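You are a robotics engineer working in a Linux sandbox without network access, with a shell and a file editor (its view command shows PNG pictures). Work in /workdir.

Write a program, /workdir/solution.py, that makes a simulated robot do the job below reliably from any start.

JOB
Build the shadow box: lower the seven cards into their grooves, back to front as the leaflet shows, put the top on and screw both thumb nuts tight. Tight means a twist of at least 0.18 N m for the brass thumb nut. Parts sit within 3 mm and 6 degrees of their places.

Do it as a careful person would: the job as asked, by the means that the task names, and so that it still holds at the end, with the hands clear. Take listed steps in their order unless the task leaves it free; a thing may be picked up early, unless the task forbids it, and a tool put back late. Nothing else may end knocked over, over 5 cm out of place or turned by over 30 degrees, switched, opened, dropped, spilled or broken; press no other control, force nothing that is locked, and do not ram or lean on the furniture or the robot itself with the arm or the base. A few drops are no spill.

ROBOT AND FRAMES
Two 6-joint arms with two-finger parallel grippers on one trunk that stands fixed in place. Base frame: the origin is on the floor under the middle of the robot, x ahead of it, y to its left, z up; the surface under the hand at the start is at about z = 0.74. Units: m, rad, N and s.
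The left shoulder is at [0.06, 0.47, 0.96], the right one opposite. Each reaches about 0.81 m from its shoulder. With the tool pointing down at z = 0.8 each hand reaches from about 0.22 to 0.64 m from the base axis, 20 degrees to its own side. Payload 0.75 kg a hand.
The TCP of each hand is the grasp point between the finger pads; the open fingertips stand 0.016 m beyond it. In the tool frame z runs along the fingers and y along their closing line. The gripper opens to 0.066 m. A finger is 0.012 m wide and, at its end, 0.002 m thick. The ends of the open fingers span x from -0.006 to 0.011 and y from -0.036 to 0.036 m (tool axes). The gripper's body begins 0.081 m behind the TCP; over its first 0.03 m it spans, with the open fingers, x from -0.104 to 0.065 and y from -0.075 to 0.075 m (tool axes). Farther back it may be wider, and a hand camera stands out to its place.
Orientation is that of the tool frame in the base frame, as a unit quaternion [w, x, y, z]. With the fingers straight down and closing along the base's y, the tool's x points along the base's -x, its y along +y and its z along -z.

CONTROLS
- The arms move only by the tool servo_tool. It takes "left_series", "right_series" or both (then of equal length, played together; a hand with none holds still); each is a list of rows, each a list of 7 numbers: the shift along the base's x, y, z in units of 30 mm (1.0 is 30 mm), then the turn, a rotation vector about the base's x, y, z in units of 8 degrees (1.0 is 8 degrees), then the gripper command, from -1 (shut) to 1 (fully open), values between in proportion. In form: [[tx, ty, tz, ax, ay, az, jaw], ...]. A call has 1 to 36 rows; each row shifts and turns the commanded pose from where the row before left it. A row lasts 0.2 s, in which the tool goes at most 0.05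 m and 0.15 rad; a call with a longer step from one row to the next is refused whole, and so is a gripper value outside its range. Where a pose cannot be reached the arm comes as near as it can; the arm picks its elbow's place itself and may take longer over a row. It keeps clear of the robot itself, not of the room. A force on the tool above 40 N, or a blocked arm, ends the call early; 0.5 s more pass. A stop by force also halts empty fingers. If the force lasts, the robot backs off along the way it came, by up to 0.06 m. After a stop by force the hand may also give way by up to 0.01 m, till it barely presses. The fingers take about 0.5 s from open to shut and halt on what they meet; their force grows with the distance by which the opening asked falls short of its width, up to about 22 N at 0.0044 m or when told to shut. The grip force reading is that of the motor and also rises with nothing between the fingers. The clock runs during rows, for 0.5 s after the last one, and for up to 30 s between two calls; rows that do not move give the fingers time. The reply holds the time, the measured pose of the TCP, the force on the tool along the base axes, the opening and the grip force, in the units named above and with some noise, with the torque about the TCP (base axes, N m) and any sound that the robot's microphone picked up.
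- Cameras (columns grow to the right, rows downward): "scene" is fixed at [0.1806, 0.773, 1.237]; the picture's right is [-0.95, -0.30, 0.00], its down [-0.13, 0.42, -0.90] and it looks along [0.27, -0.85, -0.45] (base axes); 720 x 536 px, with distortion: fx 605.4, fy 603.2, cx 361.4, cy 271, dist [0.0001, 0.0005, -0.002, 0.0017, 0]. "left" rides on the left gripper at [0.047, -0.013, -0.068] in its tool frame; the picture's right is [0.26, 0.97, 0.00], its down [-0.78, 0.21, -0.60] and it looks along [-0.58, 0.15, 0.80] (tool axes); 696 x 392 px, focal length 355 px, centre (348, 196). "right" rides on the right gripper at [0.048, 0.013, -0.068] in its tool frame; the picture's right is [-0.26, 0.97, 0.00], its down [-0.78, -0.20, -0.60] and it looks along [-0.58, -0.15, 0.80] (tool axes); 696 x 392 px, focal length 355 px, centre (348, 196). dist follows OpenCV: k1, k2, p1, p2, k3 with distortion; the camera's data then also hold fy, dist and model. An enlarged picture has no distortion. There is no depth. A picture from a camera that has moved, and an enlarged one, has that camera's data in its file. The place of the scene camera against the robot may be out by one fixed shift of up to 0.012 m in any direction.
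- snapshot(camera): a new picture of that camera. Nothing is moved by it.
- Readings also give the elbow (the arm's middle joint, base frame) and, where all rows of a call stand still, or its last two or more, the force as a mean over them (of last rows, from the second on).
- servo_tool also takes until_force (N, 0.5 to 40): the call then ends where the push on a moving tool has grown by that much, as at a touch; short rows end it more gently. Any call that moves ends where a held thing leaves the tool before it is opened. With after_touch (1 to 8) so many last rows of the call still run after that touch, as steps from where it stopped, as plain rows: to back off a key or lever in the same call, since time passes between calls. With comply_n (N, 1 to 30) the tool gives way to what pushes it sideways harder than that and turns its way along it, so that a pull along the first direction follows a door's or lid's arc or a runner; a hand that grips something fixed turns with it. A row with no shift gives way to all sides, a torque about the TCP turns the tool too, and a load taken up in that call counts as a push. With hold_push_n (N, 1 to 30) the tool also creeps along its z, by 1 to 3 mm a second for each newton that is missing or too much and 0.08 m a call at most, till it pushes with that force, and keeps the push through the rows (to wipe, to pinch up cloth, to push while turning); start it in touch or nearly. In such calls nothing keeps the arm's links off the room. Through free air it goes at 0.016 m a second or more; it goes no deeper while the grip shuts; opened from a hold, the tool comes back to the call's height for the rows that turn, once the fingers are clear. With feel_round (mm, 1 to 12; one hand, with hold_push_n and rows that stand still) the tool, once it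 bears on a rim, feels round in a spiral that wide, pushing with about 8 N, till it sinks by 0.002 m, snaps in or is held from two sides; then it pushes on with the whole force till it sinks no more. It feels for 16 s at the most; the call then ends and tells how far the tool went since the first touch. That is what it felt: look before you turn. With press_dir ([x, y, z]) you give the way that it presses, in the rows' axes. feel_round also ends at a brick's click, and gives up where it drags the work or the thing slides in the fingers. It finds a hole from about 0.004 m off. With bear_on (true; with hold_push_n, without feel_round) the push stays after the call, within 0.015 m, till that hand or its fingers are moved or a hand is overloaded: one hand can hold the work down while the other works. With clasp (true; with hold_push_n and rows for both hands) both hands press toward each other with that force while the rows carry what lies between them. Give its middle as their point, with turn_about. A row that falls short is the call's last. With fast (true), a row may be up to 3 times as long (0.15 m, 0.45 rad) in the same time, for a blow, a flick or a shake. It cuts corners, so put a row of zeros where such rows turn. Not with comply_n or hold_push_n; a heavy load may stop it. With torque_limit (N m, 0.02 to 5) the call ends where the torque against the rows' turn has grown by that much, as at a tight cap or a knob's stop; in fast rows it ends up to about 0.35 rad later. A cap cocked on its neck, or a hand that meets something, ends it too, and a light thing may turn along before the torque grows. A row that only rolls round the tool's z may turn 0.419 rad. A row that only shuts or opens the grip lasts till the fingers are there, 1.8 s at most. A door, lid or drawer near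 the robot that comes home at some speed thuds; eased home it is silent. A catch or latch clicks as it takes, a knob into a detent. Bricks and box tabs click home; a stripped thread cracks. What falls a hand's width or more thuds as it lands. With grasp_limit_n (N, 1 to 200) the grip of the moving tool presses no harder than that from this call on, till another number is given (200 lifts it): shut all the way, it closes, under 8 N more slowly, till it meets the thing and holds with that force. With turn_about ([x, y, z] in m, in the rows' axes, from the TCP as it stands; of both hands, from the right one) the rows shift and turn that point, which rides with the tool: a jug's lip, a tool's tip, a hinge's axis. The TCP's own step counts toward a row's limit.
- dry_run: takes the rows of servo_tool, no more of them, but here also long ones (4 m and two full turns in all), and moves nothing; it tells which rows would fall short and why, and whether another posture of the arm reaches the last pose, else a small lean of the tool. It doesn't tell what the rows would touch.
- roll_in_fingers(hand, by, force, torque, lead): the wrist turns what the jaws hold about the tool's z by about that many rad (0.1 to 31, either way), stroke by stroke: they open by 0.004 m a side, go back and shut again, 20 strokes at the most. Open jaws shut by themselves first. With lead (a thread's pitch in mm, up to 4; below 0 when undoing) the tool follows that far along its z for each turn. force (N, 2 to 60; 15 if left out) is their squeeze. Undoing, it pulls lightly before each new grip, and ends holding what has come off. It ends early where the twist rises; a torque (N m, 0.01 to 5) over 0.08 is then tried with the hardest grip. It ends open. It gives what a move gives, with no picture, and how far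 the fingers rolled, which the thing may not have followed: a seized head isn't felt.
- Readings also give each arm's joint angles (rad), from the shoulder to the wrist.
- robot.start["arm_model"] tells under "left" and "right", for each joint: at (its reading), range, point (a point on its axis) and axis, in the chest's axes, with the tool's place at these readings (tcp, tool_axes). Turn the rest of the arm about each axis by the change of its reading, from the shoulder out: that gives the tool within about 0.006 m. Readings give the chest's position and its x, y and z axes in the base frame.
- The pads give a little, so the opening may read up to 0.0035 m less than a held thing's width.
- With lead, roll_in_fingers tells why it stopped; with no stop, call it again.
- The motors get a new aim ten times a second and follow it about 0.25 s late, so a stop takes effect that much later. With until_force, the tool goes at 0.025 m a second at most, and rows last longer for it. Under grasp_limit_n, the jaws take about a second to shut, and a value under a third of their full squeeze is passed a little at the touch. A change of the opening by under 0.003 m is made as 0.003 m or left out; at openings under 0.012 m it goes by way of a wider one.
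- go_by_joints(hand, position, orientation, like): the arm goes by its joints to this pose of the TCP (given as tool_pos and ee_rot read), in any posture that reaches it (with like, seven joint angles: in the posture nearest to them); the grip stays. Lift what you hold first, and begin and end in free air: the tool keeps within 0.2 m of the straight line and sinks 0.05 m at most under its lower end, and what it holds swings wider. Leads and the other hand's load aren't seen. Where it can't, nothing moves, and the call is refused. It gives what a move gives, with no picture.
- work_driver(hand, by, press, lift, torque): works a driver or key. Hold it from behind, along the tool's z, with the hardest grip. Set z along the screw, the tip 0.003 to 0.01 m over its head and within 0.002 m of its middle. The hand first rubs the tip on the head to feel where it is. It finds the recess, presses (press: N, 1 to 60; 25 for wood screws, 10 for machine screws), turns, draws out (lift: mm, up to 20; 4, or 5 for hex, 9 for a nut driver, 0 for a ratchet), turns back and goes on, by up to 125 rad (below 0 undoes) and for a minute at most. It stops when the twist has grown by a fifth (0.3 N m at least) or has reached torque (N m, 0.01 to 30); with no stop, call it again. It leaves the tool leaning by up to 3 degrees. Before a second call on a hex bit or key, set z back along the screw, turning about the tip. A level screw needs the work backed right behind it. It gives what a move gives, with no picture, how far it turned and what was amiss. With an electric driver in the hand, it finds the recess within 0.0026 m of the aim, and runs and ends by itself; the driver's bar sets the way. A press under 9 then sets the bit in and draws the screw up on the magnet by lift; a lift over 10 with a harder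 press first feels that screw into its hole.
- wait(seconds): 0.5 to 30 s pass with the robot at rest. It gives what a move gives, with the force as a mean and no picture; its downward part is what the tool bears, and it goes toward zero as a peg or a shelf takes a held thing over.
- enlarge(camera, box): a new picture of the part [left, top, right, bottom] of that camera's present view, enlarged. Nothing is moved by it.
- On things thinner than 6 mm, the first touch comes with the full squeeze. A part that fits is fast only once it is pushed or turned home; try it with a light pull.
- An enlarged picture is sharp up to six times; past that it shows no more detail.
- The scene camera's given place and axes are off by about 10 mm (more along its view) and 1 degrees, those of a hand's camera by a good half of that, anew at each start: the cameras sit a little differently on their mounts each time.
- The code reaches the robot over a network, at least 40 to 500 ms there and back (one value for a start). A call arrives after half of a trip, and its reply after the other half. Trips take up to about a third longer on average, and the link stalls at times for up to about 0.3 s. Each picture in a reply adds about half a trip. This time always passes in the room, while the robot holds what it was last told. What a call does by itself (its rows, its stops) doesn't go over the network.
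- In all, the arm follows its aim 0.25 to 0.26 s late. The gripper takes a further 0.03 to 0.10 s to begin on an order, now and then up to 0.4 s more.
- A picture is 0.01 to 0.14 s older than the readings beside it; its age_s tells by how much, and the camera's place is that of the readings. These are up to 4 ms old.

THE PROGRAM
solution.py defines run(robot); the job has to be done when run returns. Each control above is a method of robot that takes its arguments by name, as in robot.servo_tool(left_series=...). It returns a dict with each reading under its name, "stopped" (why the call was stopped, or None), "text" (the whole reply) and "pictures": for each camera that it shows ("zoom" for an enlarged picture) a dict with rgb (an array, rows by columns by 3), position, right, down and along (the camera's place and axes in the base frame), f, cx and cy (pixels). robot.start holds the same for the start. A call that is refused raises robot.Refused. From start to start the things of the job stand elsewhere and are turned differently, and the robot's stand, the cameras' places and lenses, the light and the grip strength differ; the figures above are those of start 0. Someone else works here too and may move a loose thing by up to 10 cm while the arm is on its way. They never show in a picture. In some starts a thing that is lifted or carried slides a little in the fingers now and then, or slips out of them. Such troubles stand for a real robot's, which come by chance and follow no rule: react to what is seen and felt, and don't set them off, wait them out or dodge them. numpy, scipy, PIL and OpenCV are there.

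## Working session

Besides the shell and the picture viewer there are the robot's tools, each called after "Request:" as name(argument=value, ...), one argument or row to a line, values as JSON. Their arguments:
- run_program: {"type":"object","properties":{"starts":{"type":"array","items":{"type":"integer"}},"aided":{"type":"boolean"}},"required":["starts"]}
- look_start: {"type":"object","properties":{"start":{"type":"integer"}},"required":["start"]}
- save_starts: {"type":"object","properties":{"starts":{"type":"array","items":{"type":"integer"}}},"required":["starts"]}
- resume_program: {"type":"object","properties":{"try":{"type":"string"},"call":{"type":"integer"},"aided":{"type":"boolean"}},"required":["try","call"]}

Start 0 reads:
time_s: 0.0
left_tool_pos: [0.3499, 0.057, 1.0229]
left_ee_rot: [-0.003, 0.0, 1.0, 0.006]
left_contact_force: [-0.9, -0.8, 1.5]
left_wrist_torque: [0.01, 0.05, -0.01]
left_opening: 0.0661
left_finger_force: 0.0
left_joint angles: [0.96, 0.562, 0.0, 0.873, 0.0, 1.721, 0.958]
left_elbow: [0.181, 0.2981, 1.1821]
right_tool_pos: [0.348, -0.2325, 1.024]
right_ee_rot: [-0.004, -0.001, 1.0, -0.003]
right_contact_force: [-0.4, -0.2, 0.5]
right_wrist_torque: [-0.02, 0.01, -0.02]
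right_opening: 0.0661
right_finger_force: 0.1
right_joint angles: [0.689, 0.058, 0.0, 1.621, 0.0, 1.473, 0.688]
right_elbow: [0.1191, -0.4209, 1.2561]
chest position: [0.0001, -0.0001, 0.9599]
chest axes: [[1.0, 0.0004, 0.0], [-0.0004, 1.0, 0.0], [0.0, 0.0, 1.0]]
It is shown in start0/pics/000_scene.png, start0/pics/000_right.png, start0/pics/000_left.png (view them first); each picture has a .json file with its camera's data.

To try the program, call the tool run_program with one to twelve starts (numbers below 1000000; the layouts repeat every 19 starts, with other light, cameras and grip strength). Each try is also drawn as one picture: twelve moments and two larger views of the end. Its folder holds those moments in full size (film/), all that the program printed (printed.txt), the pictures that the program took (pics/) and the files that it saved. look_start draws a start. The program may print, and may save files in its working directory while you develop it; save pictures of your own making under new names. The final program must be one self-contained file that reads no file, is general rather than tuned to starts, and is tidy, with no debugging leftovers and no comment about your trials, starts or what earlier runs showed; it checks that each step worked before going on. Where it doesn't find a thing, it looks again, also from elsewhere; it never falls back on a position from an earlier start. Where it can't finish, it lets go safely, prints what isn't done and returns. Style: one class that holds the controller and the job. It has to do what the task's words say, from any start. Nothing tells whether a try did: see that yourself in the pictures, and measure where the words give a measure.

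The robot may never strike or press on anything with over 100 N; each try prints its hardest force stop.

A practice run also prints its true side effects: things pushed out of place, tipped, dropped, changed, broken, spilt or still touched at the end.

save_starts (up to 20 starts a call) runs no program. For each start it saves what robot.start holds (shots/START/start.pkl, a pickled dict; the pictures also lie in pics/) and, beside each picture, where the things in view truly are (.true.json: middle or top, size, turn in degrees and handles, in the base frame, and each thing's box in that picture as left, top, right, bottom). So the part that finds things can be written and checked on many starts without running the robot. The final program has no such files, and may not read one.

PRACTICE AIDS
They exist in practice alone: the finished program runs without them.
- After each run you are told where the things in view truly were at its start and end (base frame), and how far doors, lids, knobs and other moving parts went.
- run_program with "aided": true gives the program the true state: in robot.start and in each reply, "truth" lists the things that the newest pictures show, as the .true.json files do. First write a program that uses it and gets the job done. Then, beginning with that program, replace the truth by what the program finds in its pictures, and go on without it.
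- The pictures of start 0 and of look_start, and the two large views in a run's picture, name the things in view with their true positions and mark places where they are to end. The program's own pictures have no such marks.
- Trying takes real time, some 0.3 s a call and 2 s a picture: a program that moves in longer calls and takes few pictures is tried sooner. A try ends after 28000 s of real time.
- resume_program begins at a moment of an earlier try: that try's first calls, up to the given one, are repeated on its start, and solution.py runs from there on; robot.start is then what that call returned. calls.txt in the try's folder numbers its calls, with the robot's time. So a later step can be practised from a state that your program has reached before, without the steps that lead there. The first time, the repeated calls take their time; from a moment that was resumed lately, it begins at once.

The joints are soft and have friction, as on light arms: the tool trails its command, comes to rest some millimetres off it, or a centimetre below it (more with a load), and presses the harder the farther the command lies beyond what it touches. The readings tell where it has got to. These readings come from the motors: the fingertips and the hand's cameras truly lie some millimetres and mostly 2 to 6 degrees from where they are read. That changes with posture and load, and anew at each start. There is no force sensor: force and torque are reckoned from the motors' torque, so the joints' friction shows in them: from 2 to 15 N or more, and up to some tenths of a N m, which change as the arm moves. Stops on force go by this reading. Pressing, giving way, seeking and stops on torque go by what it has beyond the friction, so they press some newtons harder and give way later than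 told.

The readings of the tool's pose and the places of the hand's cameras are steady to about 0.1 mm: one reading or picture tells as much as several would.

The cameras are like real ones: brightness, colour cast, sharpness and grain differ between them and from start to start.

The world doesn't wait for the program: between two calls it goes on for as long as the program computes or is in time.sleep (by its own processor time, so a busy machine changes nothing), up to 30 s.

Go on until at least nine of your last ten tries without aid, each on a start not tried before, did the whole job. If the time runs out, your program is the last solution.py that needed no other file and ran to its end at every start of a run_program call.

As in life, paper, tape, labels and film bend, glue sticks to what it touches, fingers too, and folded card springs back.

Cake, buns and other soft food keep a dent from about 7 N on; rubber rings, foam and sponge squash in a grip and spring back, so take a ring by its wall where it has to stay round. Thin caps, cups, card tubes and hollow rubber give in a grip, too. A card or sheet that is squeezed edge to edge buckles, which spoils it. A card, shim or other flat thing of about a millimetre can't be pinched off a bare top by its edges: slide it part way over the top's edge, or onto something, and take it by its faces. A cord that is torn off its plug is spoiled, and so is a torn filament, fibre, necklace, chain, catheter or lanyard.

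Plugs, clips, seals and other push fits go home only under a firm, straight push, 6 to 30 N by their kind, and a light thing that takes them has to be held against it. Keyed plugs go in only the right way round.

```bash
cd /workdir; ls -laR . | head -50; cat start0/pics/*.json; nproc; free -g; python3 -V; pip list 2>/dev/null
```

```text
.:
total 16
drwxr-xr-x  4 agent agent 4096 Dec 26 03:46 .
drwxr-xr-x 22 root  root  4096 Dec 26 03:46 ..
drwxr-xr-x  2 agent agent 4096 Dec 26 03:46 pics
drwxr-xr-x  3 agent agent 4096 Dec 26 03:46 start0

./pics:
total 8
drwxr-xr-x 2 agent agent 4096 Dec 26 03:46 .
drwxr-xr-x 4 agent agent 4096 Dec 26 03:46 ..

./start0:
total 12
drwxr-xr-x 3 agent agent 4096 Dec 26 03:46 .
drwxr-xr-x 4 agent agent 4096 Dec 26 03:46 ..
drwxr-xr-x 2 agent agent 4096 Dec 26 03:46 pics

./start0/pics:
total 1352
drwxr-xr-x 2 agent agent   4096 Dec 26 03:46 .
drwxr-xr-x 3 agent agent   4096 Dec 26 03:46 ..
-rw-r--r-- 1 agent agent    198 Jan  1  1970 000_left.json
-rw-r--r-- 1 agent agent 445438 Jan  1  1970 000_left.png
-rw-r--r-- 1 agent agent    199 Jan  1  1970 000_right.json
-rw-r--r-- 1 agent agent 335140 Jan  1  1970 000_right.png
-rw-r--r-- 1 agent agent    273 Jan  1  1970 000_scene.json
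-rw-r--r-- 1 agent agent 580456 Jan  1  1970 000_scene.png
{"position": [0.3016, 0.0432, 1.0905], "right": [-0.2575, 0.9662, 0.0142], "down": [0.7806, 0.1993, 0.5925], "along": [0.5697, 0.1636, -0.8054], "f": 354.8, "cx": 348.0, "cy": 196.0, "age_s": 0.126}{"position": [0.3008, -0.2195, 1.0908], "right": [0.2528, 0.9675, -0.0079], "down": [0.7813, -0.1993, 0.5915], "along": [0.5707, -0.1558, -0.8063], "f": 354.8, "cx": 348.0, "cy": 196.0, "age_s": 0.1}{"position": [0.1806, 0.773, 1.237], "right": [-0.9547, -0.2976, 0.0], "down": [-0.1325, 0.4249, -0.8955], "along": [0.2665, -0.8549, -0.4451], "f": 605.4, "cx": 361.4, "cy": 271.0, "fy": 603.2, "dist": [0.0001, 0.0005, -0.002, 0.0017, 0], "model": "radial", "age_s": 0.12}2
               total        used        free      shared  buff/cache   available
Mem:               3           0           3           0           0           3
Swap:              0           0           0
Python 3.13.15
```

View /workdir/start0/pics/000_scene.png

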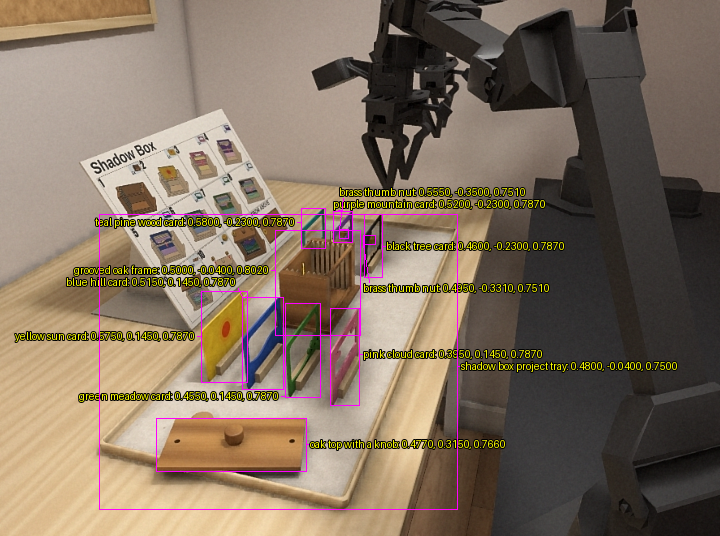

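View /workdir/start0/pics/000_right.png

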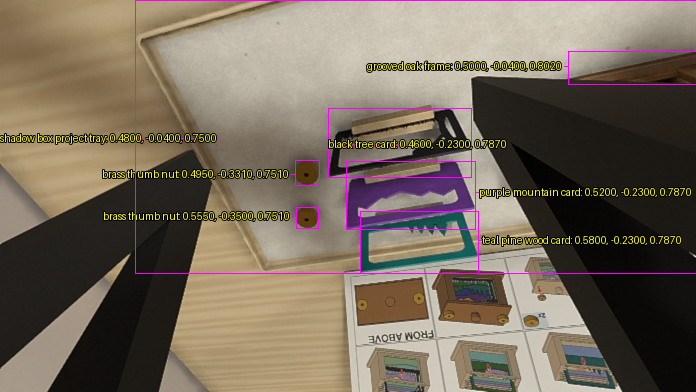

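View /workdir/start0/pics/000_left.png

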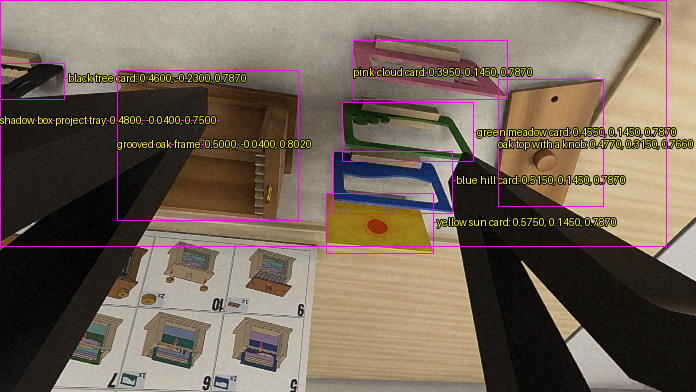

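Request:
save_starts(
  starts=[0,1,2,3,4,5,6,7,8,9,10,11,12,13,14,15,16,17,18],
)

```text
shots/0: start.pkl, pics/000_scene.true.json, pics/000_right.true.json, pics/000_left.true.json
shots/1: start.pkl, pics/000_scene.true.json, pics/000_right.true.json, pics/000_left.true.json
shots/2: start.pkl, pics/000_scene.true.json, pics/000_right.true.json, pics/000_left.true.json
shots/3: start.pkl, pics/000_scene.true.json, pics/000_right.true.json, pics/000_left.true.json
shots/4: start.pkl, pics/000_scene.true.json, pics/000_right.true.json, pics/000_left.true.json
shots/5: start.pkl, pics/000_scene.true.json, pics/000_right.true.json, pics/000_left.true.json
shots/6: start.pkl, pics/000_scene.true.json, pics/000_right.true.json, pics/000_left.true.json
shots/7: start.pkl, pics/000_scene.true.json, pics/000_right.true.json, pics/000_left.true.json
shots/8: start.pkl, pics/000_scene.true.json, pics/000_right.true.json, pics/000_left.true.json
shots/9: start.pkl, pics/000_scene.true.json, pics/000_right.true.json, pics/000_left.true.json
shots/10: start.pkl, pics/000_scene.true.json, pics/000_right.true.json, pics/000_left.true.json
shots/11: start.pkl, pics/000_scene.true.json, pics/000_right.true.json, pics/000_left.true.json
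shots/12: start.pkl, pics/000_scene.true.json, pics/000_right.true.json, pics/000_left.true.json
shots/13: start.pkl, pics/000_scene.true.json, pics/000_right.true.json, pics/000_left.true.json
shots/14: start.pkl, pics/000_scene.true.json, pics/000_right.true.json, pics/000_left.true.json
shots/15: start.pkl, pics/000_scene.true.json, pics/000_right.true.json, pics/000_left.true.json
shots/16: start.pkl, pics/000_scene.true.json, pics/000_right.true.json, pics/000_left.true.json
shots/17: start.pkl, pics/000_scene.true.json, pics/000_right.true.json, pics/000_left.true.json
shots/18: start.pkl, pics/000_scene.true.json, pics/000_right.true.json, pics/000_left.true.json
```

Request:
look_start(
  start=1,
)

```text
time_s: 0.0
left_tool_pos: [0.3654, 0.6646, 0.9769]
left_ee_rot: [-0.015, -0.001, 1.0, -0.01]
left_contact_force: [0.1, -0.4, 0.1]
left_wrist_torque: [-0.01, 0.04, -0.02]
left_opening: 0.066
left_finger_force: 0.1
left_joint angles: [-0.567, 0.068, 0.0, 1.768, 0.0, 1.342, -0.567]
left_elbow: [0.1271, 0.5131, 1.2549]
right_tool_pos: [0.3615, -0.2819, 1.108]
right_ee_rot: [-0.004, -0.001, 1.0, -0.003]
right_contact_force: [-1.1, -1.1, -0.1]
right_wrist_torque: [-0.03, 0.01, -0.01]
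right_opening: 0.066
right_finger_force: 0.1
right_joint angles: [0.559, 0.007, 0.0, 1.403, 0.0, 1.744, 0.555]
right_elbow: [0.112, -0.4371, 1.2598]
chest position: [0.0001, -0.0, 0.9599]
chest axes: [[1.0, 0.0, 0.0], [0.0, 1.0, 0.0], [0.0, 0.0, 1.0]]
pictures: runs/002_start1/pics/000_scene.png, runs/002_start1/pics/000_right.png, runs/002_start1/pics/000_left.png
```

```bash
cd /workdir; cat shots/0/pics/000_scene.true.json; echo; python3 -c "
import pickle,numpy as np
s=pickle.load(open('shots/0/start.pkl','rb'))
for k,v in s.items():
    if k=='pictures':
        for c,p in v.items(): print(c,{a:(b if a!='rgb' else b.shape) for a,b in p.items()})
    else: print(k,v)
"; python3 -c "import cv2,scipy,numpy,PIL;print(cv2.__version__,scipy.__version__,numpy.__version__,PIL.__version__)"; python3 -c "import matplotlib"; python3 -c "import torch";python3 -c "import sklearn"; which gcc g++ cc
```

```text
{"time_s": 0.0, "things": [{"name": "black tree card", "centre": [0.46, -0.23, 0.787], "size": [0.118, 0.002, 0.084], "yaw": -90.0, "tilt": 0, "foot_top_z": [0.745, 0.829], "box": [364, 214, 382, 277]}, {"name": "green meadow card", "centre": [0.455, 0.145, 0.787], "size": [0.118, 0.002, 0.084], "yaw": -90.0, "tilt": 0, "foot_top_z": [0.745, 0.829], "box": [285, 303, 320, 397]}, {"name": "teal pine wood card", "centre": [0.58, -0.23, 0.787], "size": [0.118, 0.002, 0.084], "yaw": -90.0, "tilt": 0, "foot_top_z": [0.745, 0.829], "box": [301, 208, 325, 248]}, {"name": "blue hill card", "centre": [0.515, 0.145, 0.787], "size": [0.118, 0.002, 0.084], "yaw": -90.0, "tilt": 0, "foot_top_z": [0.745, 0.829], "box": [242, 297, 283, 389]}, {"name": "purple mountain card", "centre": [0.52, -0.23, 0.787], "size": [0.118, 0.002, 0.084], "yaw": -90.0, "tilt": 0, "foot_top_z": [0.745, 0.829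], "box": [333, 211, 352, 242]}, {"name": "pink cloud card", "centre": [0.395, 0.145, 0.787], "size": [0.118, 0.002, 0.084], "yaw": -90.0, "tilt": 0, "foot_top_z": [0.745, 0.829], "box": [330, 308, 359, 405]}, {"name": "yellow sun card", "centre": [0.575, 0.145, 0.787], "size": [0.118, 0.002, 0.084], "yaw": -90.0, "tilt": 0, "foot_top_z": [0.745, 0.829], "box": [201, 291, 247, 382]}, {"name": "oak top with a knob", "centre": [0.477, 0.315, 0.766], "size": [0.16, 0.087, 0.023], "yaw": 18.0, "tilt": 2, "foot_top_z": [0.752, 0.78], "box": [156, 418, 306, 471]}, {"name": "brass thumb nut", "centre": [0.555, -0.35, 0.751], "size": [0.026, 0.026, 0.013], "yaw": 90.0, "tilt": 0, "foot_top_z": [0.745, 0.758], "box": [339, 229, 348, 238]}, {"name": "brass thumb nut", "centre": [0.495, -0.331, 0.751], "size": [0.026, 0.026, 0.013], "yaw": 154.0, "tilt": 0, "foot_top_z": [0.745, 0.758], "box": [363, 235, 375, 244]}, {"name": "grooved oak frame", "centre": [0.5, -0.04, 0.802], "size": [0.164, 0.094, 0.115], "yaw": -90.0, "tilt": 0, "foot_top_z": [0.745, 0.86], "box": [275, 230, 360, 335]}, {"name": "shadow box project tray", "centre": [0.48, -0.04, 0.75], "size": [0.8, 0.31, 0.021], "yaw": -90.0, "tilt": 0, "foot_top_z": [0.74, 0.761], "box": [99, 214, 457, 509]}]}
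stopped None
text time_s: 0.0
left_tool_pos: [0.3499, 0.057, 1.0229]
left_ee_rot: [-0.003, 0.0, 1.0, 0.006]
left_contact_force: [-0.9, -0.8, 1.5]
left_wrist_torque: [0.01, 0.05, -0.01]
left_opening: 0.0661
left_finger_force: 0.0
left_joint angles: [0.96, 0.562, 0.0, 0.873, 0.0, 1.721, 0.958]
left_elbow: [0.181, 0.2981, 1.1821]
right_tool_pos: [0.348, -0.2325, 1.024]
right_ee_rot: [-0.004, -0.001, 1.0, -0.003]
right_contact_force: [-0.4, -0.2, 0.5]
right_wrist_torque: [-0.02, 0.01, -0.02]
right_opening: 0.0661
right_finger_force: 0.1
right_joint angles: [0.689, 0.058, 0.0, 1.621, 0.0, 1.473, 0.688]
right_elbow: [0.1191, -0.4209, 1.2561]
chest position: [0.0001, -0.0001, 0.9599]
chest axes: [[1.0, 0.0004, 0.0], [-0.0004, 1.0, 0.0], [0.0, 0.0, 1.0]]
time_s 0.0
left_tool_pos [0.3499, 0.057, 1.0229]
left_ee_rot [-0.003, 0.0, 1.0, 0.006]
left_contact_force [-0.9, -0.8, 1.5]
left_wrist_torque [0.01, 0.05, -0.01]
left_opening 0.0661
left_finger_force 0.0
left_joint angles [0.96, 0.562, 0.0, 0.873, 0.0, 1.721, 0.958]
left_elbow [0.181, 0.2981, 1.1821]
right_tool_pos [0.348, -0.2325, 1.024]
right_ee_rot [-0.004, -0.001, 1.0, -0.003]
right_contact_force [-0.4, -0.2, 0.5]
right_wrist_torque [-0.02, 0.01, -0.02]
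right_opening 0.0661
right_finger_force 0.1
right_joint angles [0.689, 0.058, 0.0, 1.621, 0.0, 1.473, 0.688]
right_elbow [0.1191, -0.4209, 1.2561]
chest position [0.0001, -0.0001, 0.9599]
chest axes [[1.0, 0.0004, 0.0], [-0.0004, 1.0, 0.0], [0.0, 0.0, 1.0]]
scene {'position': array([0.1806, 0.773 , 1.237 ]), 'right': array([-0.9547, -0.2976,  0.    ]), 'down': array([-0.1325,  0.4249, -0.8955]), 'along': array([ 0.2665, -0.8549, -0.4451]), 'f': 605.4, 'cx': 361.4, 'cy': 271.0, 'fy': 603.2, 'dist': array([ 0.0001,  0.0005, -0.002 ,  0.0017,  0.    ]), 'model': 'radial', 'age_s': 0.12, 'rgb': (536, 720, 3)}
right {'position': array([ 0.3008, -0.2195,  1.0908]), 'right': array([ 0.2528,  0.9675, -0.0079]), 'down': array([ 0.7813, -0.1993,  0.5915]), 'along': array([ 0.5707, -0.1558, -0.8063]), 'f': 354.8, 'cx': 348.0, 'cy': 196.0, 'age_s': 0.1, 'rgb': (392, 696, 3)}
left {'position': array([0.3016, 0.0432, 1.0905]), 'right': array([-0.2575,  0.9662,  0.0142]), 'down': array([0.7806, 0.1993, 0.5925]), 'along': array([ 0.5697,  0.1636, -0.8054]), 'f': 354.8, 'cx': 348.0, 'cy': 196.0, 'age_s': 0.126, 'rgb': (392, 696, 3)}
arm_model {'left': {'at': [0.95923, 0.56235, 0.0, 0.87266, -0.00017, 1.72142, 0.95801], 'range': [[-3.05433, 3.05433], [-1.81514, 1.22173], [0.0, 0.0], [0.03491, 3.10669], [-3.05433, 3.05433], [-1.8326, 2.19911], [-3.05433, 3.05433]], 'point': [[0.06, 0.47, -0.0481], [0.06, 0.47, 0.0], [0.06, 0.47, 0.0], [0.1808, 0.2978, 0.222], [0.2946, 0.1356, 0.2491], [0.3514, 0.0544, 0.2627], [0.3506, 0.0557, 0.1579]], 'axis': [[0.0, 0.0, -1.0], [0.8187, 0.5742, 0.0], [0.0, 0.0, 0.0], [0.8187, 0.5742, 0.0], [-0.5689, 0.8112, -0.1354], [0.8187, 0.5742, 0.0002], [0.0083, -0.0122, 0.9999]], 'slides': [False, False, False, False, False, False, False], 'tcp': [0.3499, 0.0569,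 0.0629], 'tool_axes': [[-1.0, 0.0002, 0.0075], [0.0003, 0.9999, 0.0122], [-0.0075, 0.0122, -0.9999]]}, 'right': {'at': [0.68941, 0.05777, 0.0, 1.62124, 0.00017, 1.47253, 0.68714], 'range': [[-3.05433, 3.05433], [-1.81514, 1.22173], [0.0, 0.0], [0.03491, 3.10669], [-3.05433, 3.05433], [-1.8326, 2.19911], [-3.05433, 3.05433]], 'point': [[0.06, -0.47, -0.048], [0.06, -0.47, 0.0], [0.06, -0.47, 0.0], [0.1192, -0.4212, 0.2961], [0.2726, -0.2947, 0.2745], [0.3494, -0.2315, 0.2637], [0.3486, -0.2321, 0.159]], 'axis': [[0.0, 0.0, 1.0], [-0.6361, 0.7716, 0.0], [0.0, 0.0, 0.0], [-0.6361, 0.7716, 0.0], [0.7671, 0.6324, -0.1079], [-0.6361, 0.7716, 0.0002], [-0.0077, -0.0061, -1.0]], 'slides': [False, False, False, False, False, False, False], 'tcp': [0.3479, -0.2327, 0.064], 'tool_axes': [[-1.0, -0.0016, 0.0069], [-0.0016, 1.0, -0.0061], [-0.0069, -0.0061, -1.0]]}}
4.12.0 1.16.1 2.3.5 12.3.0Traceback (most recent call last):
  File "<string>", line 1, in <module>
    import matplotlib
ModuleNotFoundError: No module named 'matplotlib'
Traceback (most recent call last):
  File "<string>", line 1, in <module>
    import torch
ModuleNotFoundError: No module named 'torch'
Traceback (most recent call last):
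  File "<string>", line 1, in <module>
    import sklearn
ModuleNotFoundError: No module named 'sklearn'
which: no gcc in (/usr/local/sbin:/usr/local/bin:/usr/sbin:/usr/bin:/sbin:/bin)
which: no g++ in (/usr/local/sbin:/usr/local/bin:/usr/sbin:/usr/bin:/sbin:/bin)
which: no cc in (/usr/local/sbin:/usr/local/bin:/usr/sbin:/usr/bin:/sbin:/bin)
```

View /workdir/runs/002_start1/pics/000_scene.png

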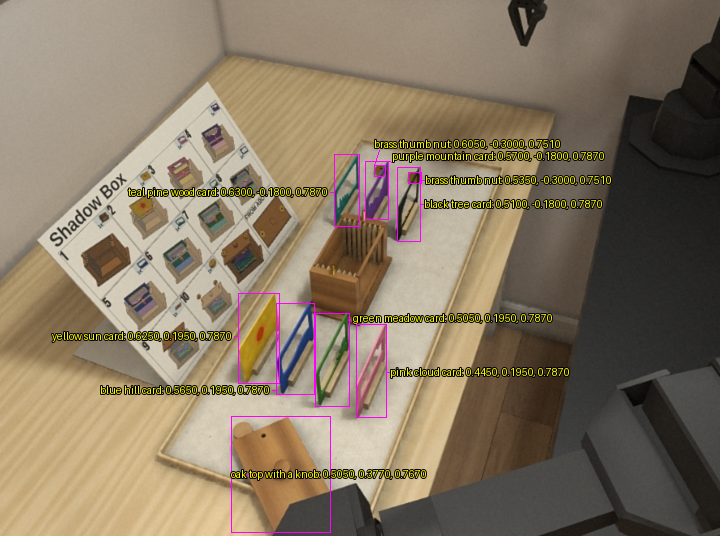

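```bash
cd /workdir; cat > tab.py <<'E'
import json,glob,pickle,numpy as np
for s in range(19):
    T={}
    for c in ('scene','left','right'):
        for t in json.load(open(f'shots/{s}/pics/000_{c}.true.json'))['things']:
            T[(t['name'],tuple(t['centre']))]=t
    st=pickle.load(open(f'shots/{s}/start.pkl','rb'))
    print('---',s,'L',st['left_tool_pos'],'R',st['right_tool_pos'],'cam',st['pictures']['scene']['position'],st['pictures']['scene']['f'],st['pictures']['left']['f'],st['pictures']['left']['rgb'].shape, st['arm_model']['left']['point'][1],st['chest position'])
    print('; '.join(f"{k[0].split()[0]} {t['centre']} y{t['yaw']} t{t['tilt']}" + (f" {t['size']}" if k[0][:3] in('oak','gro','bla') else '') for k,t in sorted(T.items())))
E
python3 tab.py
python3 -c "
from PIL import Image
ims=[Image.open(f'shots/{s}/pics/000_scene.png') for s in range(19)]
for j,(a,b) in enumerate([(0,9),(9,19)]):
    W=Image.new('RGB',(540*4,402*3))
    for i,im in enumerate(ims[a:b]): W.paste(im.resize((540,402)),(540*(i%4),402*(i//4)))
    W.save(f'pics/all{j}.png')
"
```

```text
--- 0 L [0.3499, 0.057, 1.0229] R [0.348, -0.2325, 1.024] cam [0.1806 0.773  1.237 ] 605.4 354.8 (392, 696, 3) [0.06, 0.47, 0.0] [0.0001, -0.0001, 0.9599]
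black [0.46, -0.23, 0.787] y-90.0 t0 [0.118, 0.002, 0.084]; blue [0.515, 0.145, 0.787] y-90.0 t0; brass [0.495, -0.331, 0.751] y154.0 t0; brass [0.555, -0.35, 0.751] y90.0 t0; green [0.455, 0.145, 0.787] y-90.0 t0; grooved [0.5, -0.04, 0.802] y-90.0 t0 [0.164, 0.094, 0.115]; oak [0.477, 0.315, 0.766] y18.0 t2 [0.16, 0.087, 0.023]; pink [0.395, 0.145, 0.787] y-90.0 t0; purple [0.52, -0.23, 0.787] y-90.0 t0; shadow [0.48, -0.04, 0.75] y-90.0 t0; teal [0.58, -0.23, 0.787] y-90.0 t0; yellow [0.575, 0.145, 0.787] y-90.0 t0
--- 1 L [0.3654, 0.6646, 0.9769] R [0.3615, -0.2819, 1.108] cam [0.2227 0.78   1.6474] 714.0 354.8 (392, 696, 3) [0.06, 0.47, 0.0] [0.0001, -0.0, 0.9599]
black [0.51, -0.18, 0.787] y-90.0 t0 [0.118, 0.002, 0.084]; blue [0.565, 0.195, 0.787] y-90.0 t0; brass [0.535, -0.3, 0.751] y90.0 t0; brass [0.605, -0.3, 0.751] y90.0 t0; green [0.505, 0.195, 0.787] y-90.0 t0; oak [0.505, 0.377, 0.767] y-41.0 t2 [0.16, 0.087, 0.023]; pink [0.445, 0.195, 0.787] y-90.0 t0; purple [0.57, -0.18, 0.787] y-90.0 t0; teal [0.63, -0.18, 0.787] y-90.0 t0; yellow [0.625, 0.195, 0.787] y-90.0 t0
--- 2 L [0.3429, 0.088, 1.0221] R [0.4038, -0.265, 1.0168] cam [0.3982 0.7698 1.4218] 569.7 354.8 (392, 696, 3) [0.06, 0.47, 0.0] [0.0, 0.0001, 0.9602]
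black [0.46, -0.18, 0.787] y-90.0 t0 [0.118, 0.002, 0.084]; blue [0.515, 0.195, 0.787] y-90.0 t0; brass [0.478, -0.32, 0.751] y27.0 t0; brass [0.555, -0.3, 0.751] y90.0 t0; green [0.455, 0.195, 0.787] y-90.0 t0; grooved [0.5, 0.01, 0.802] y-90.0 t0 [0.164, 0.094, 0.115]; oak [0.374, 0.352, 0.767] y17.0 t0 [0.16, 0.087, 0.023]; pink [0.395, 0.195, 0.787] y-90.0 t0; purple [0.52, -0.18, 0.787] y-90.0 t0; shadow [0.48, 0.01, 0.75] y-90.0 t0; teal [0.58, -0.18, 0.787] y-90.0 t0; yellow [0.575, 0.195, 0.787] y-90.0 t0
--- 3 L [0.2865, 0.0459, 1.0436] R [0.4047, -0.3158, 1.0229] cam [0.073  0.5387 1.5821] 602.2 354.8 (392, 696, 3) [0.06, 0.47, 0.0] [0.0, -0.0, 0.9601]
black [0.46, -0.18, 0.787] y-90.0 t0 [0.118, 0.002, 0.084]; blue [0.515, 0.195, 0.787] y-90.0 t0; brass [0.485, -0.3, 0.751] y90.0 t0; brass [0.537, -0.308, 0.751] y68.0 t0; green [0.455, 0.195, 0.787] y-90.0 t0; grooved [0.5, 0.01, 0.802] y-90.0 t0 [0.164, 0.094, 0.115]; oak [0.559, 0.397, 0.767] y-112.0 t2 [0.16, 0.087, 0.023]; pink [0.395, 0.195, 0.787] y-90.0 t0; purple [0.52, -0.18, 0.787] y-90.0 t0; shadow [0.48, 0.01, 0.75] y-90.0 t0; teal [0.58, -0.18, 0.787] y-90.0 t0; yellow [0.575, 0.195, 0.787] y-90.0 t0
--- 4 L [0.3496, 0.0531, 0.9875] R [0.3763, -0.2507, 1.0546] cam [0.0901 0.623  1.8883] 721.5 354.8 (392, 696, 3) [0.06, 0.47, 0.0] [0.0002, -0.0, 0.9602]
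black [0.46, -0.18, 0.787] y-90.0 t0 [0.118, 0.002, 0.084]; blue [0.515, 0.195, 0.787] y-90.0 t0; brass [0.485, -0.3, 0.751] y90.0 t0; brass [0.565, -0.317, 0.751] y-16.0 t0; green [0.455, 0.195, 0.787] y-90.0 t0; grooved [0.499, 0.01, 0.802] y-90.0 t0 [0.164, 0.094, 0.115]; oak [0.58, 0.313, 0.766] y-179.0 t2 [0.16, 0.087, 0.023]; pink [0.395, 0.195, 0.787] y-90.0 t0; purple [0.52, -0.18, 0.787] y-90.0 t0; shadow [0.48, 0.01, 0.75] y-90.0 t0; teal [0.58, -0.18, 0.787] y-90.0 t0; yellow [0.575, 0.195, 0.787] y-90.0 t0
--- 5 L [0.3389, 0.103, 1.0436] R [0.3607, -0.2111, 1.0219] cam [ 0.2248 -0.3698  1.6454] 603.5 354.8 (392, 696, 3) [0.06, 0.47, 0.0] [0.0001, 0.0, 0.9602]
black [0.46, -0.18, 0.787] y-90.0 t0 [0.118, 0.002, 0.084]; blue [0.515, 0.195, 0.787] y-90.0 t0; brass [0.485, -0.3, 0.751] y90.0 t0; brass [0.555, -0.3, 0.751] y90.0 t0; green [0.455, 0.195, 0.787] y-90.0 t0; grooved [0.5, 0.01, 0.802] y-90.0 t0 [0.164, 0.094, 0.115]; oak [0.552, 0.403, 0.767] y-144.0 t2 [0.16, 0.087, 0.023]; pink [0.395, 0.195, 0.787] y-90.0 t0; purple [0.52, -0.18, 0.787] y-90.0 t0; shadow [0.48, 0.01, 0.75] y-90.0 t0; teal [0.58, -0.18, 0.787] y-90.0 t0; yellow [0.575, 0.195, 0.787] y-90.0 t0
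--- 6 L [0.3423, 0.0916, 1.0364] R [0.2924, -0.2, 1.1056] cam [0.1095 1.1278 1.5423] 721.5 354.8 (392, 696, 3) [0.06, 0.47, 0.0] [0.0001, 0.0001, 0.9601]
black [0.36, -0.18, 0.787] y-90.0 t0 [0.118, 0.002, 0.084]; blue [0.415, 0.195, 0.787] y-90.0 t0; brass [0.385, -0.3, 0.751] y90.0 t0; brass [0.455, -0.3, 0.751] y90.0 t0; green [0.355, 0.195, 0.787] y-90.0 t0; grooved [0.399, 0.01, 0.802] y-90.0 t0 [0.164, 0.094, 0.115]; oak [0.431, 0.401, 0.767] y107.0 t2 [0.16, 0.087, 0.023]; pink [0.295, 0.195, 0.787] y-90.0 t0; purple [0.42, -0.18, 0.787] y-90.0 t0; shadow [0.708, 0.051, 0.873] y-95.0 t0; shadow [0.38, 0.01, 0.75] y-90.0 t0; teal [0.48, -0.18, 0.787] y-90.0 t0; yellow [0.475, 0.195, 0.787] y-90.0 t0
--- 7 L [0.3396, 0.1003, 1.0333] R [0.3826, -0.2812, 1.0668] cam [-0.1334 -0.3702  1.4474] 721.5 354.8 (392, 696, 3) [0.06, 0.47, 0.0] [0.0001, -0.0001, 0.9601]
black [0.41, -0.18, 0.787] y-90.0 t0 [0.118, 0.002, 0.084]; blue [0.465, 0.195, 0.787] y-90.0 t0; brass [0.435, -0.3, 0.751] y90.0 t0; brass [0.505, -0.3, 0.751] y90.0 t0; green [0.405, 0.195, 0.787] y-90.0 t0; grooved [0.45, 0.01, 0.802] y-90.0 t0 [0.164, 0.094, 0.115]; oak [0.379, 0.382, 0.765] y44.0 t6 [0.16, 0.087, 0.023]; pink [0.345, 0.195, 0.787] y-90.0 t0; purple [0.47, -0.18, 0.787] y-90.0 t0; shadow [0.43, 0.01, 0.75] y-90.0 t0; teal [0.53, -0.18, 0.787] y-90.0 t0; yellow [0.525, 0.195, 0.787] y-90.0 t0
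--- 8 L [0.3483, 0.0636, 0.9878] R [0.447, -0.345, 1.0223] cam [-0.0215  0.6958  1.1831] 712.4 354.8 (392, 696, 3) [0.06, 0.47, 0.0] [-0.0001, -0.0001, 0.96]
black [0.46, -0.18, 0.787] y-90.0 t0 [0.118, 0.002, 0.084]; blue [0.515, 0.195, 0.787] y-90.0 t0; brass [0.485, -0.3, 0.751] y90.0 t0; brass [0.571, -0.312, 0.751] y-27.0 t0; green [0.455, 0.195, 0.787] y-90.0 t0; grooved [0.5, 0.01, 0.802] y-90.0 t0 [0.164, 0.094, 0.115]; oak [0.588, 0.368, 0.767] y174.0 t0 [0.16, 0.087, 0.023]; pink [0.395, 0.195, 0.787] y-90.0 t0; purple [0.52, -0.18, 0.787] y-90.0 t0; shadow [0.48, 0.01, 0.75] y-90.0 t0; teal [0.58, -0.18, 0.787] y-90.0 t0; yellow [0.575, 0.195, 0.787] y-90.0 t0
--- 9 L [0.3684, 0.6595, 0.9787] R [0.3438, -0.2382, 1.0206] cam [-0.0493  1.2188  2.1874] 721.5 354.8 (392, 696, 3) [0.06, 0.47, 0.0] [-0.0, -0.0, 0.9601]
black [0.46, -0.18, 0.787] y-90.0 t0 [0.118, 0.002, 0.084]; blue [0.515, 0.195, 0.787] y-90.0 t0; brass [0.473, -0.295, 0.751] y-165.0 t0; brass [0.555, -0.3, 0.751] y90.0 t0; green [0.455, 0.195, 0.787] y-90.0 t0; grooved [0.499, 0.01, 0.802] y-90.0 t0 [0.164, 0.094, 0.115]; oak [0.406, 0.357, 0.764] y-112.0 t5 [0.16, 0.087, 0.023]; pink [0.395, 0.195, 0.787] y-90.0 t0; purple [0.52, -0.18, 0.787] y-90.0 t0; shadow [0.48, 0.01, 0.75] y-90.0 t0; teal [0.58, -0.18, 0.787] y-90.0 t0; yellow [0.575, 0.195, 0.787] y-90.0 t0
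--- 10 L [0.3378, 0.1049, 1.0128] R [0.3751, -0.2694, 1.0306] cam [0.185  0.6762 1.3499] 577.0 354.8 (392, 696, 3) [0.06, 0.47, 0.0] [0.0001, -0.0, 0.9598]
black [0.51, -0.18, 0.787] y-90.0 t0 [0.118, 0.002, 0.084]; blue [0.565, 0.195, 0.787] y-90.0 t0; brass [0.535, -0.3, 0.751] y90.0 t0; brass [0.588, -0.32, 0.751] y67.0 t0; green [0.505, 0.195, 0.787] y-90.0 t0; grooved [0.55, 0.01, 0.802] y-90.0 t0 [0.164, 0.094, 0.115]; oak [0.477, 0.325, 0.763] y2.0 t5 [0.16, 0.087, 0.023]; pink [0.445, 0.195, 0.787] y-90.0 t0; purple [0.57, -0.18, 0.787] y-90.0 t0; shadow [0.53, 0.01, 0.75] y-90.0 t0; teal [0.63, -0.18, 0.787] y-90.0 t0; yellow [0.625, 0.195, 0.787] y-90.0 t0
--- 11 L [0.2886, -0.0245, 0.9869] R [0.3548, -0.3484, 1.0306] cam [0.2481 0.7069 1.3781] 563.7 354.8 (392, 696, 3) [0.06, 0.47, 0.0] [0.0002, -0.0001, 0.9599]
black [0.41, -0.28, 0.787] y-90.0 t0 [0.118, 0.002, 0.084]; blue [0.465, 0.095, 0.787] y-90.0 t0; brass [0.435, -0.4, 0.751] y90.0 t0; brass [0.505, -0.4, 0.751] y90.0 t0; green [0.405, 0.095, 0.787] y-90.0 t0; grooved [0.45, -0.09, 0.802] y-90.0 t0 [0.164, 0.094, 0.115]; oak [0.413, 0.274, 0.766] y100.0 t2 [0.16, 0.087, 0.023]; pink [0.345, 0.095, 0.787] y-90.0 t0; purple [0.47, -0.28, 0.787] y-90.0 t0; shadow [0.43, -0.09, 0.75] y-90.0 t0; teal [0.53, -0.28, 0.787] y-90.0 t0; yellow [0.525, 0.095, 0.787] y-90.0 t0
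--- 12 L [0.3412, 0.0942, 1.0368] R [0.458, -0.3849, 1.0487] cam [-0.0282 -0.3418  1.571 ] 659.1 354.8 (392, 696, 3) [0.06, 0.47, 0.0] [-0.0, -0.0002, 0.96]
black [0.46, -0.18, 0.787] y-90.0 t0 [0.118, 0.002, 0.084]; blue [0.515, 0.195, 0.787] y-90.0 t0; brass [0.485, -0.3, 0.751] y90.0 t0; brass [0.555, -0.3, 0.751] y90.0 t0; green [0.455, 0.195, 0.787] y-90.0 t0; grooved [0.5, 0.01, 0.802] y-90.0 t0 [0.164, 0.094, 0.115]; oak [0.406, 0.353, 0.766] y-6.0 t1 [0.16, 0.087, 0.023]; pink [0.395, 0.195, 0.787] y-90.0 t0; purple [0.52, -0.18, 0.787] y-90.0 t0; shadow [0.48, 0.01, 0.75] y-90.0 t0; teal [0.58, -0.18, 0.787] y-90.0 t0; yellow [0.575, 0.195, 0.787] y-90.0 t0
--- 13 L [0.2859, 0.0499, 1.0686] R [0.329, -0.2576, 1.0976] cam [0.1334 0.8402 1.8407] 721.5 354.8 (392, 696, 3) [0.06, 0.47, 0.0] [-0.0, -0.0001, 0.9601]
black [0.41, -0.18, 0.787] y-90.0 t0 [0.118, 0.002, 0.084]; blue [0.465, 0.195, 0.787] y-90.0 t0; brass [0.439, -0.284, 0.751] y-98.0 t0; brass [0.498, -0.28, 0.751] y155.0 t0; green [0.405, 0.195, 0.787] y-90.0 t0; grooved [0.449, 0.01, 0.802] y-90.0 t0 [0.164, 0.094, 0.115]; oak [0.465, 0.363, 0.766] y-63.0 t2 [0.16, 0.087, 0.023]; pink [0.345, 0.195, 0.787] y-90.0 t0; purple [0.47, -0.18, 0.787] y-90.0 t0; shadow [0.43, 0.01, 0.75] y-90.0 t0; teal [0.53, -0.18, 0.787] y-90.0 t0; yellow [0.525, 0.195, 0.787] y-90.0 t0
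--- 14 L [0.3455, 0.0757, 0.9879] R [0.3258, -0.2632, 1.1074] cam [-0.361   0.8849  1.9384] 721.5 354.8 (392, 696, 3) [0.06, 0.47, 0.0] [0.0001, 0.0002, 0.96]
black [0.51, -0.23, 0.787] y-90.0 t0 [0.118, 0.002, 0.084]; blue [0.565, 0.145, 0.787] y-90.0 t0; brass [0.535, -0.35, 0.751] y90.0 t0; brass [0.585, -0.356, 0.751] y146.0 t0; green [0.505, 0.145, 0.787] y-90.0 t0; grooved [0.55, -0.04, 0.802] y-90.0 t0 [0.164, 0.094, 0.115]; oak [0.432, 0.289, 0.766] y-12.0 t1 [0.16, 0.087, 0.023]; pink [0.445, 0.145, 0.787] y-90.0 t0; purple [0.57, -0.23, 0.787] y-90.0 t0; shadow [0.53, -0.04, 0.75] y-90.0 t0; teal [0.63, -0.23, 0.787] y-90.0 t0; yellow [0.625, 0.145, 0.787] y-90.0 t0
--- 15 L [0.3461, 0.0751, 1.0316] R [0.3789, -0.2706, 1.0702] cam [0.4939 0.6464 1.5747] 493.5 354.8 (392, 696, 3) [0.06, 0.47, 0.0] [0.0001, 0.0, 0.9601]
black [0.51, -0.23, 0.787] y-90.0 t0 [0.118, 0.002, 0.084]; blue [0.565, 0.145, 0.787] y-90.0 t0; brass [0.535, -0.35, 0.751] y90.0 t0; brass [0.605, -0.35, 0.751] y90.0 t0; green [0.505, 0.145, 0.787] y-90.0 t0; grooved [0.55, -0.04, 0.802] y-90.0 t0 [0.164, 0.094, 0.115]; oak [0.494, 0.358, 0.767] y73.0 t0 [0.16, 0.087, 0.023]; pink [0.445, 0.145, 0.787] y-90.0 t0; purple [0.57, -0.23, 0.787] y-90.0 t0; shadow [0.53, -0.04, 0.75] y-90.0 t0; teal [0.63, -0.23, 0.787] y-90.0 t0; yellow [0.625, 0.145, 0.787] y-90.0 t0
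--- 16 L [0.3663, 0.6666, 1.0381] R [0.2995, -0.1892, 1.1167] cam [0.211  0.7205 1.6764] 653.5 354.8 (392, 696, 3) [0.06, 0.47, 0.0] [-0.0002, -0.0001, 0.9598]
black [0.51, -0.18, 0.787] y-90.0 t0 [0.118, 0.002, 0.084]; blue [0.565, 0.195, 0.787] y-90.0 t0; brass [0.535, -0.3, 0.751] y90.0 t0; brass [0.613, -0.295, 0.751] y72.0 t0; green [0.505, 0.195, 0.787] y-90.0 t0; oak [0.513, 0.4, 0.767] y-153.0 t8 [0.16, 0.087, 0.023]; pink [0.445, 0.195, 0.787] y-90.0 t0; purple [0.57, -0.18, 0.787] y-90.0 t0; teal [0.63, -0.18, 0.787] y-90.0 t0; yellow [0.625, 0.195, 0.787] y-90.0 t0
--- 17 L [0.3543, 0.0038, 0.9869] R [0.3475, -0.417, 1.0283] cam [ 0.0257 -0.5086  1.561 ] 680.9 354.8 (392, 696, 3) [0.06, 0.47, 0.0] [0.0, -0.0003, 0.96]
black [0.41, -0.28, 0.787] y-90.0 t0 [0.118, 0.002, 0.084]; blue [0.465, 0.095, 0.787] y-90.0 t0; brass [0.428, -0.412, 0.751] y4.0 t0; brass [0.493, -0.414, 0.751] y-142.0 t0; green [0.405, 0.095, 0.787] y-90.0 t0; grooved [0.449, -0.09, 0.802] y-90.0 t0 [0.164, 0.094, 0.115]; oak [0.435, 0.288, 0.767] y-173.0 t3 [0.16, 0.087, 0.023]; pink [0.345, 0.095, 0.787] y-90.0 t0; purple [0.47, -0.28, 0.787] y-90.0 t0; shadow [0.749, -0.027, 0.873] y-85.0 t0; shadow [0.43, -0.09, 0.75] y-90.0 t0; teal [0.53, -0.28, 0.787] y-90.0 t0; yellow [0.525, 0.095, 0.787] y-90.0 t0
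--- 18 L [0.3498, 0.0557, 0.988] R [0.4534, -0.3799, 1.0108] cam [-0.1355 -0.46    1.4801] 721.5 354.8 (392, 696, 3) [0.06, 0.47, 0.0] [0.0, 0.0001, 0.9601]
black [0.36, -0.18, 0.787] y-90.0 t0 [0.118, 0.002, 0.084]; blue [0.415, 0.195, 0.787] y-90.0 t0; brass [0.385, -0.3, 0.751] y90.0 t0; brass [0.455, -0.3, 0.751] y90.0 t0; green [0.355, 0.195, 0.787] y-90.0 t0; grooved [0.399, 0.01, 0.802] y-90.0 t0 [0.164, 0.094, 0.115]; oak [0.465, 0.379, 0.767] y130.0 t0 [0.16, 0.087, 0.023]; pink [0.295, 0.195, 0.787] y-90.0 t0; purple [0.42, -0.18, 0.787] y-90.0 t0; shadow [0.674, 0.031, 0.873] y-92.0 t0; shadow [0.38, 0.01, 0.75] y-90.0 t0; teal [0.48, -0.18, 0.787] y-90.0 t0; yellow [0.475, 0.195, 0.787] y-90.0 t0
```

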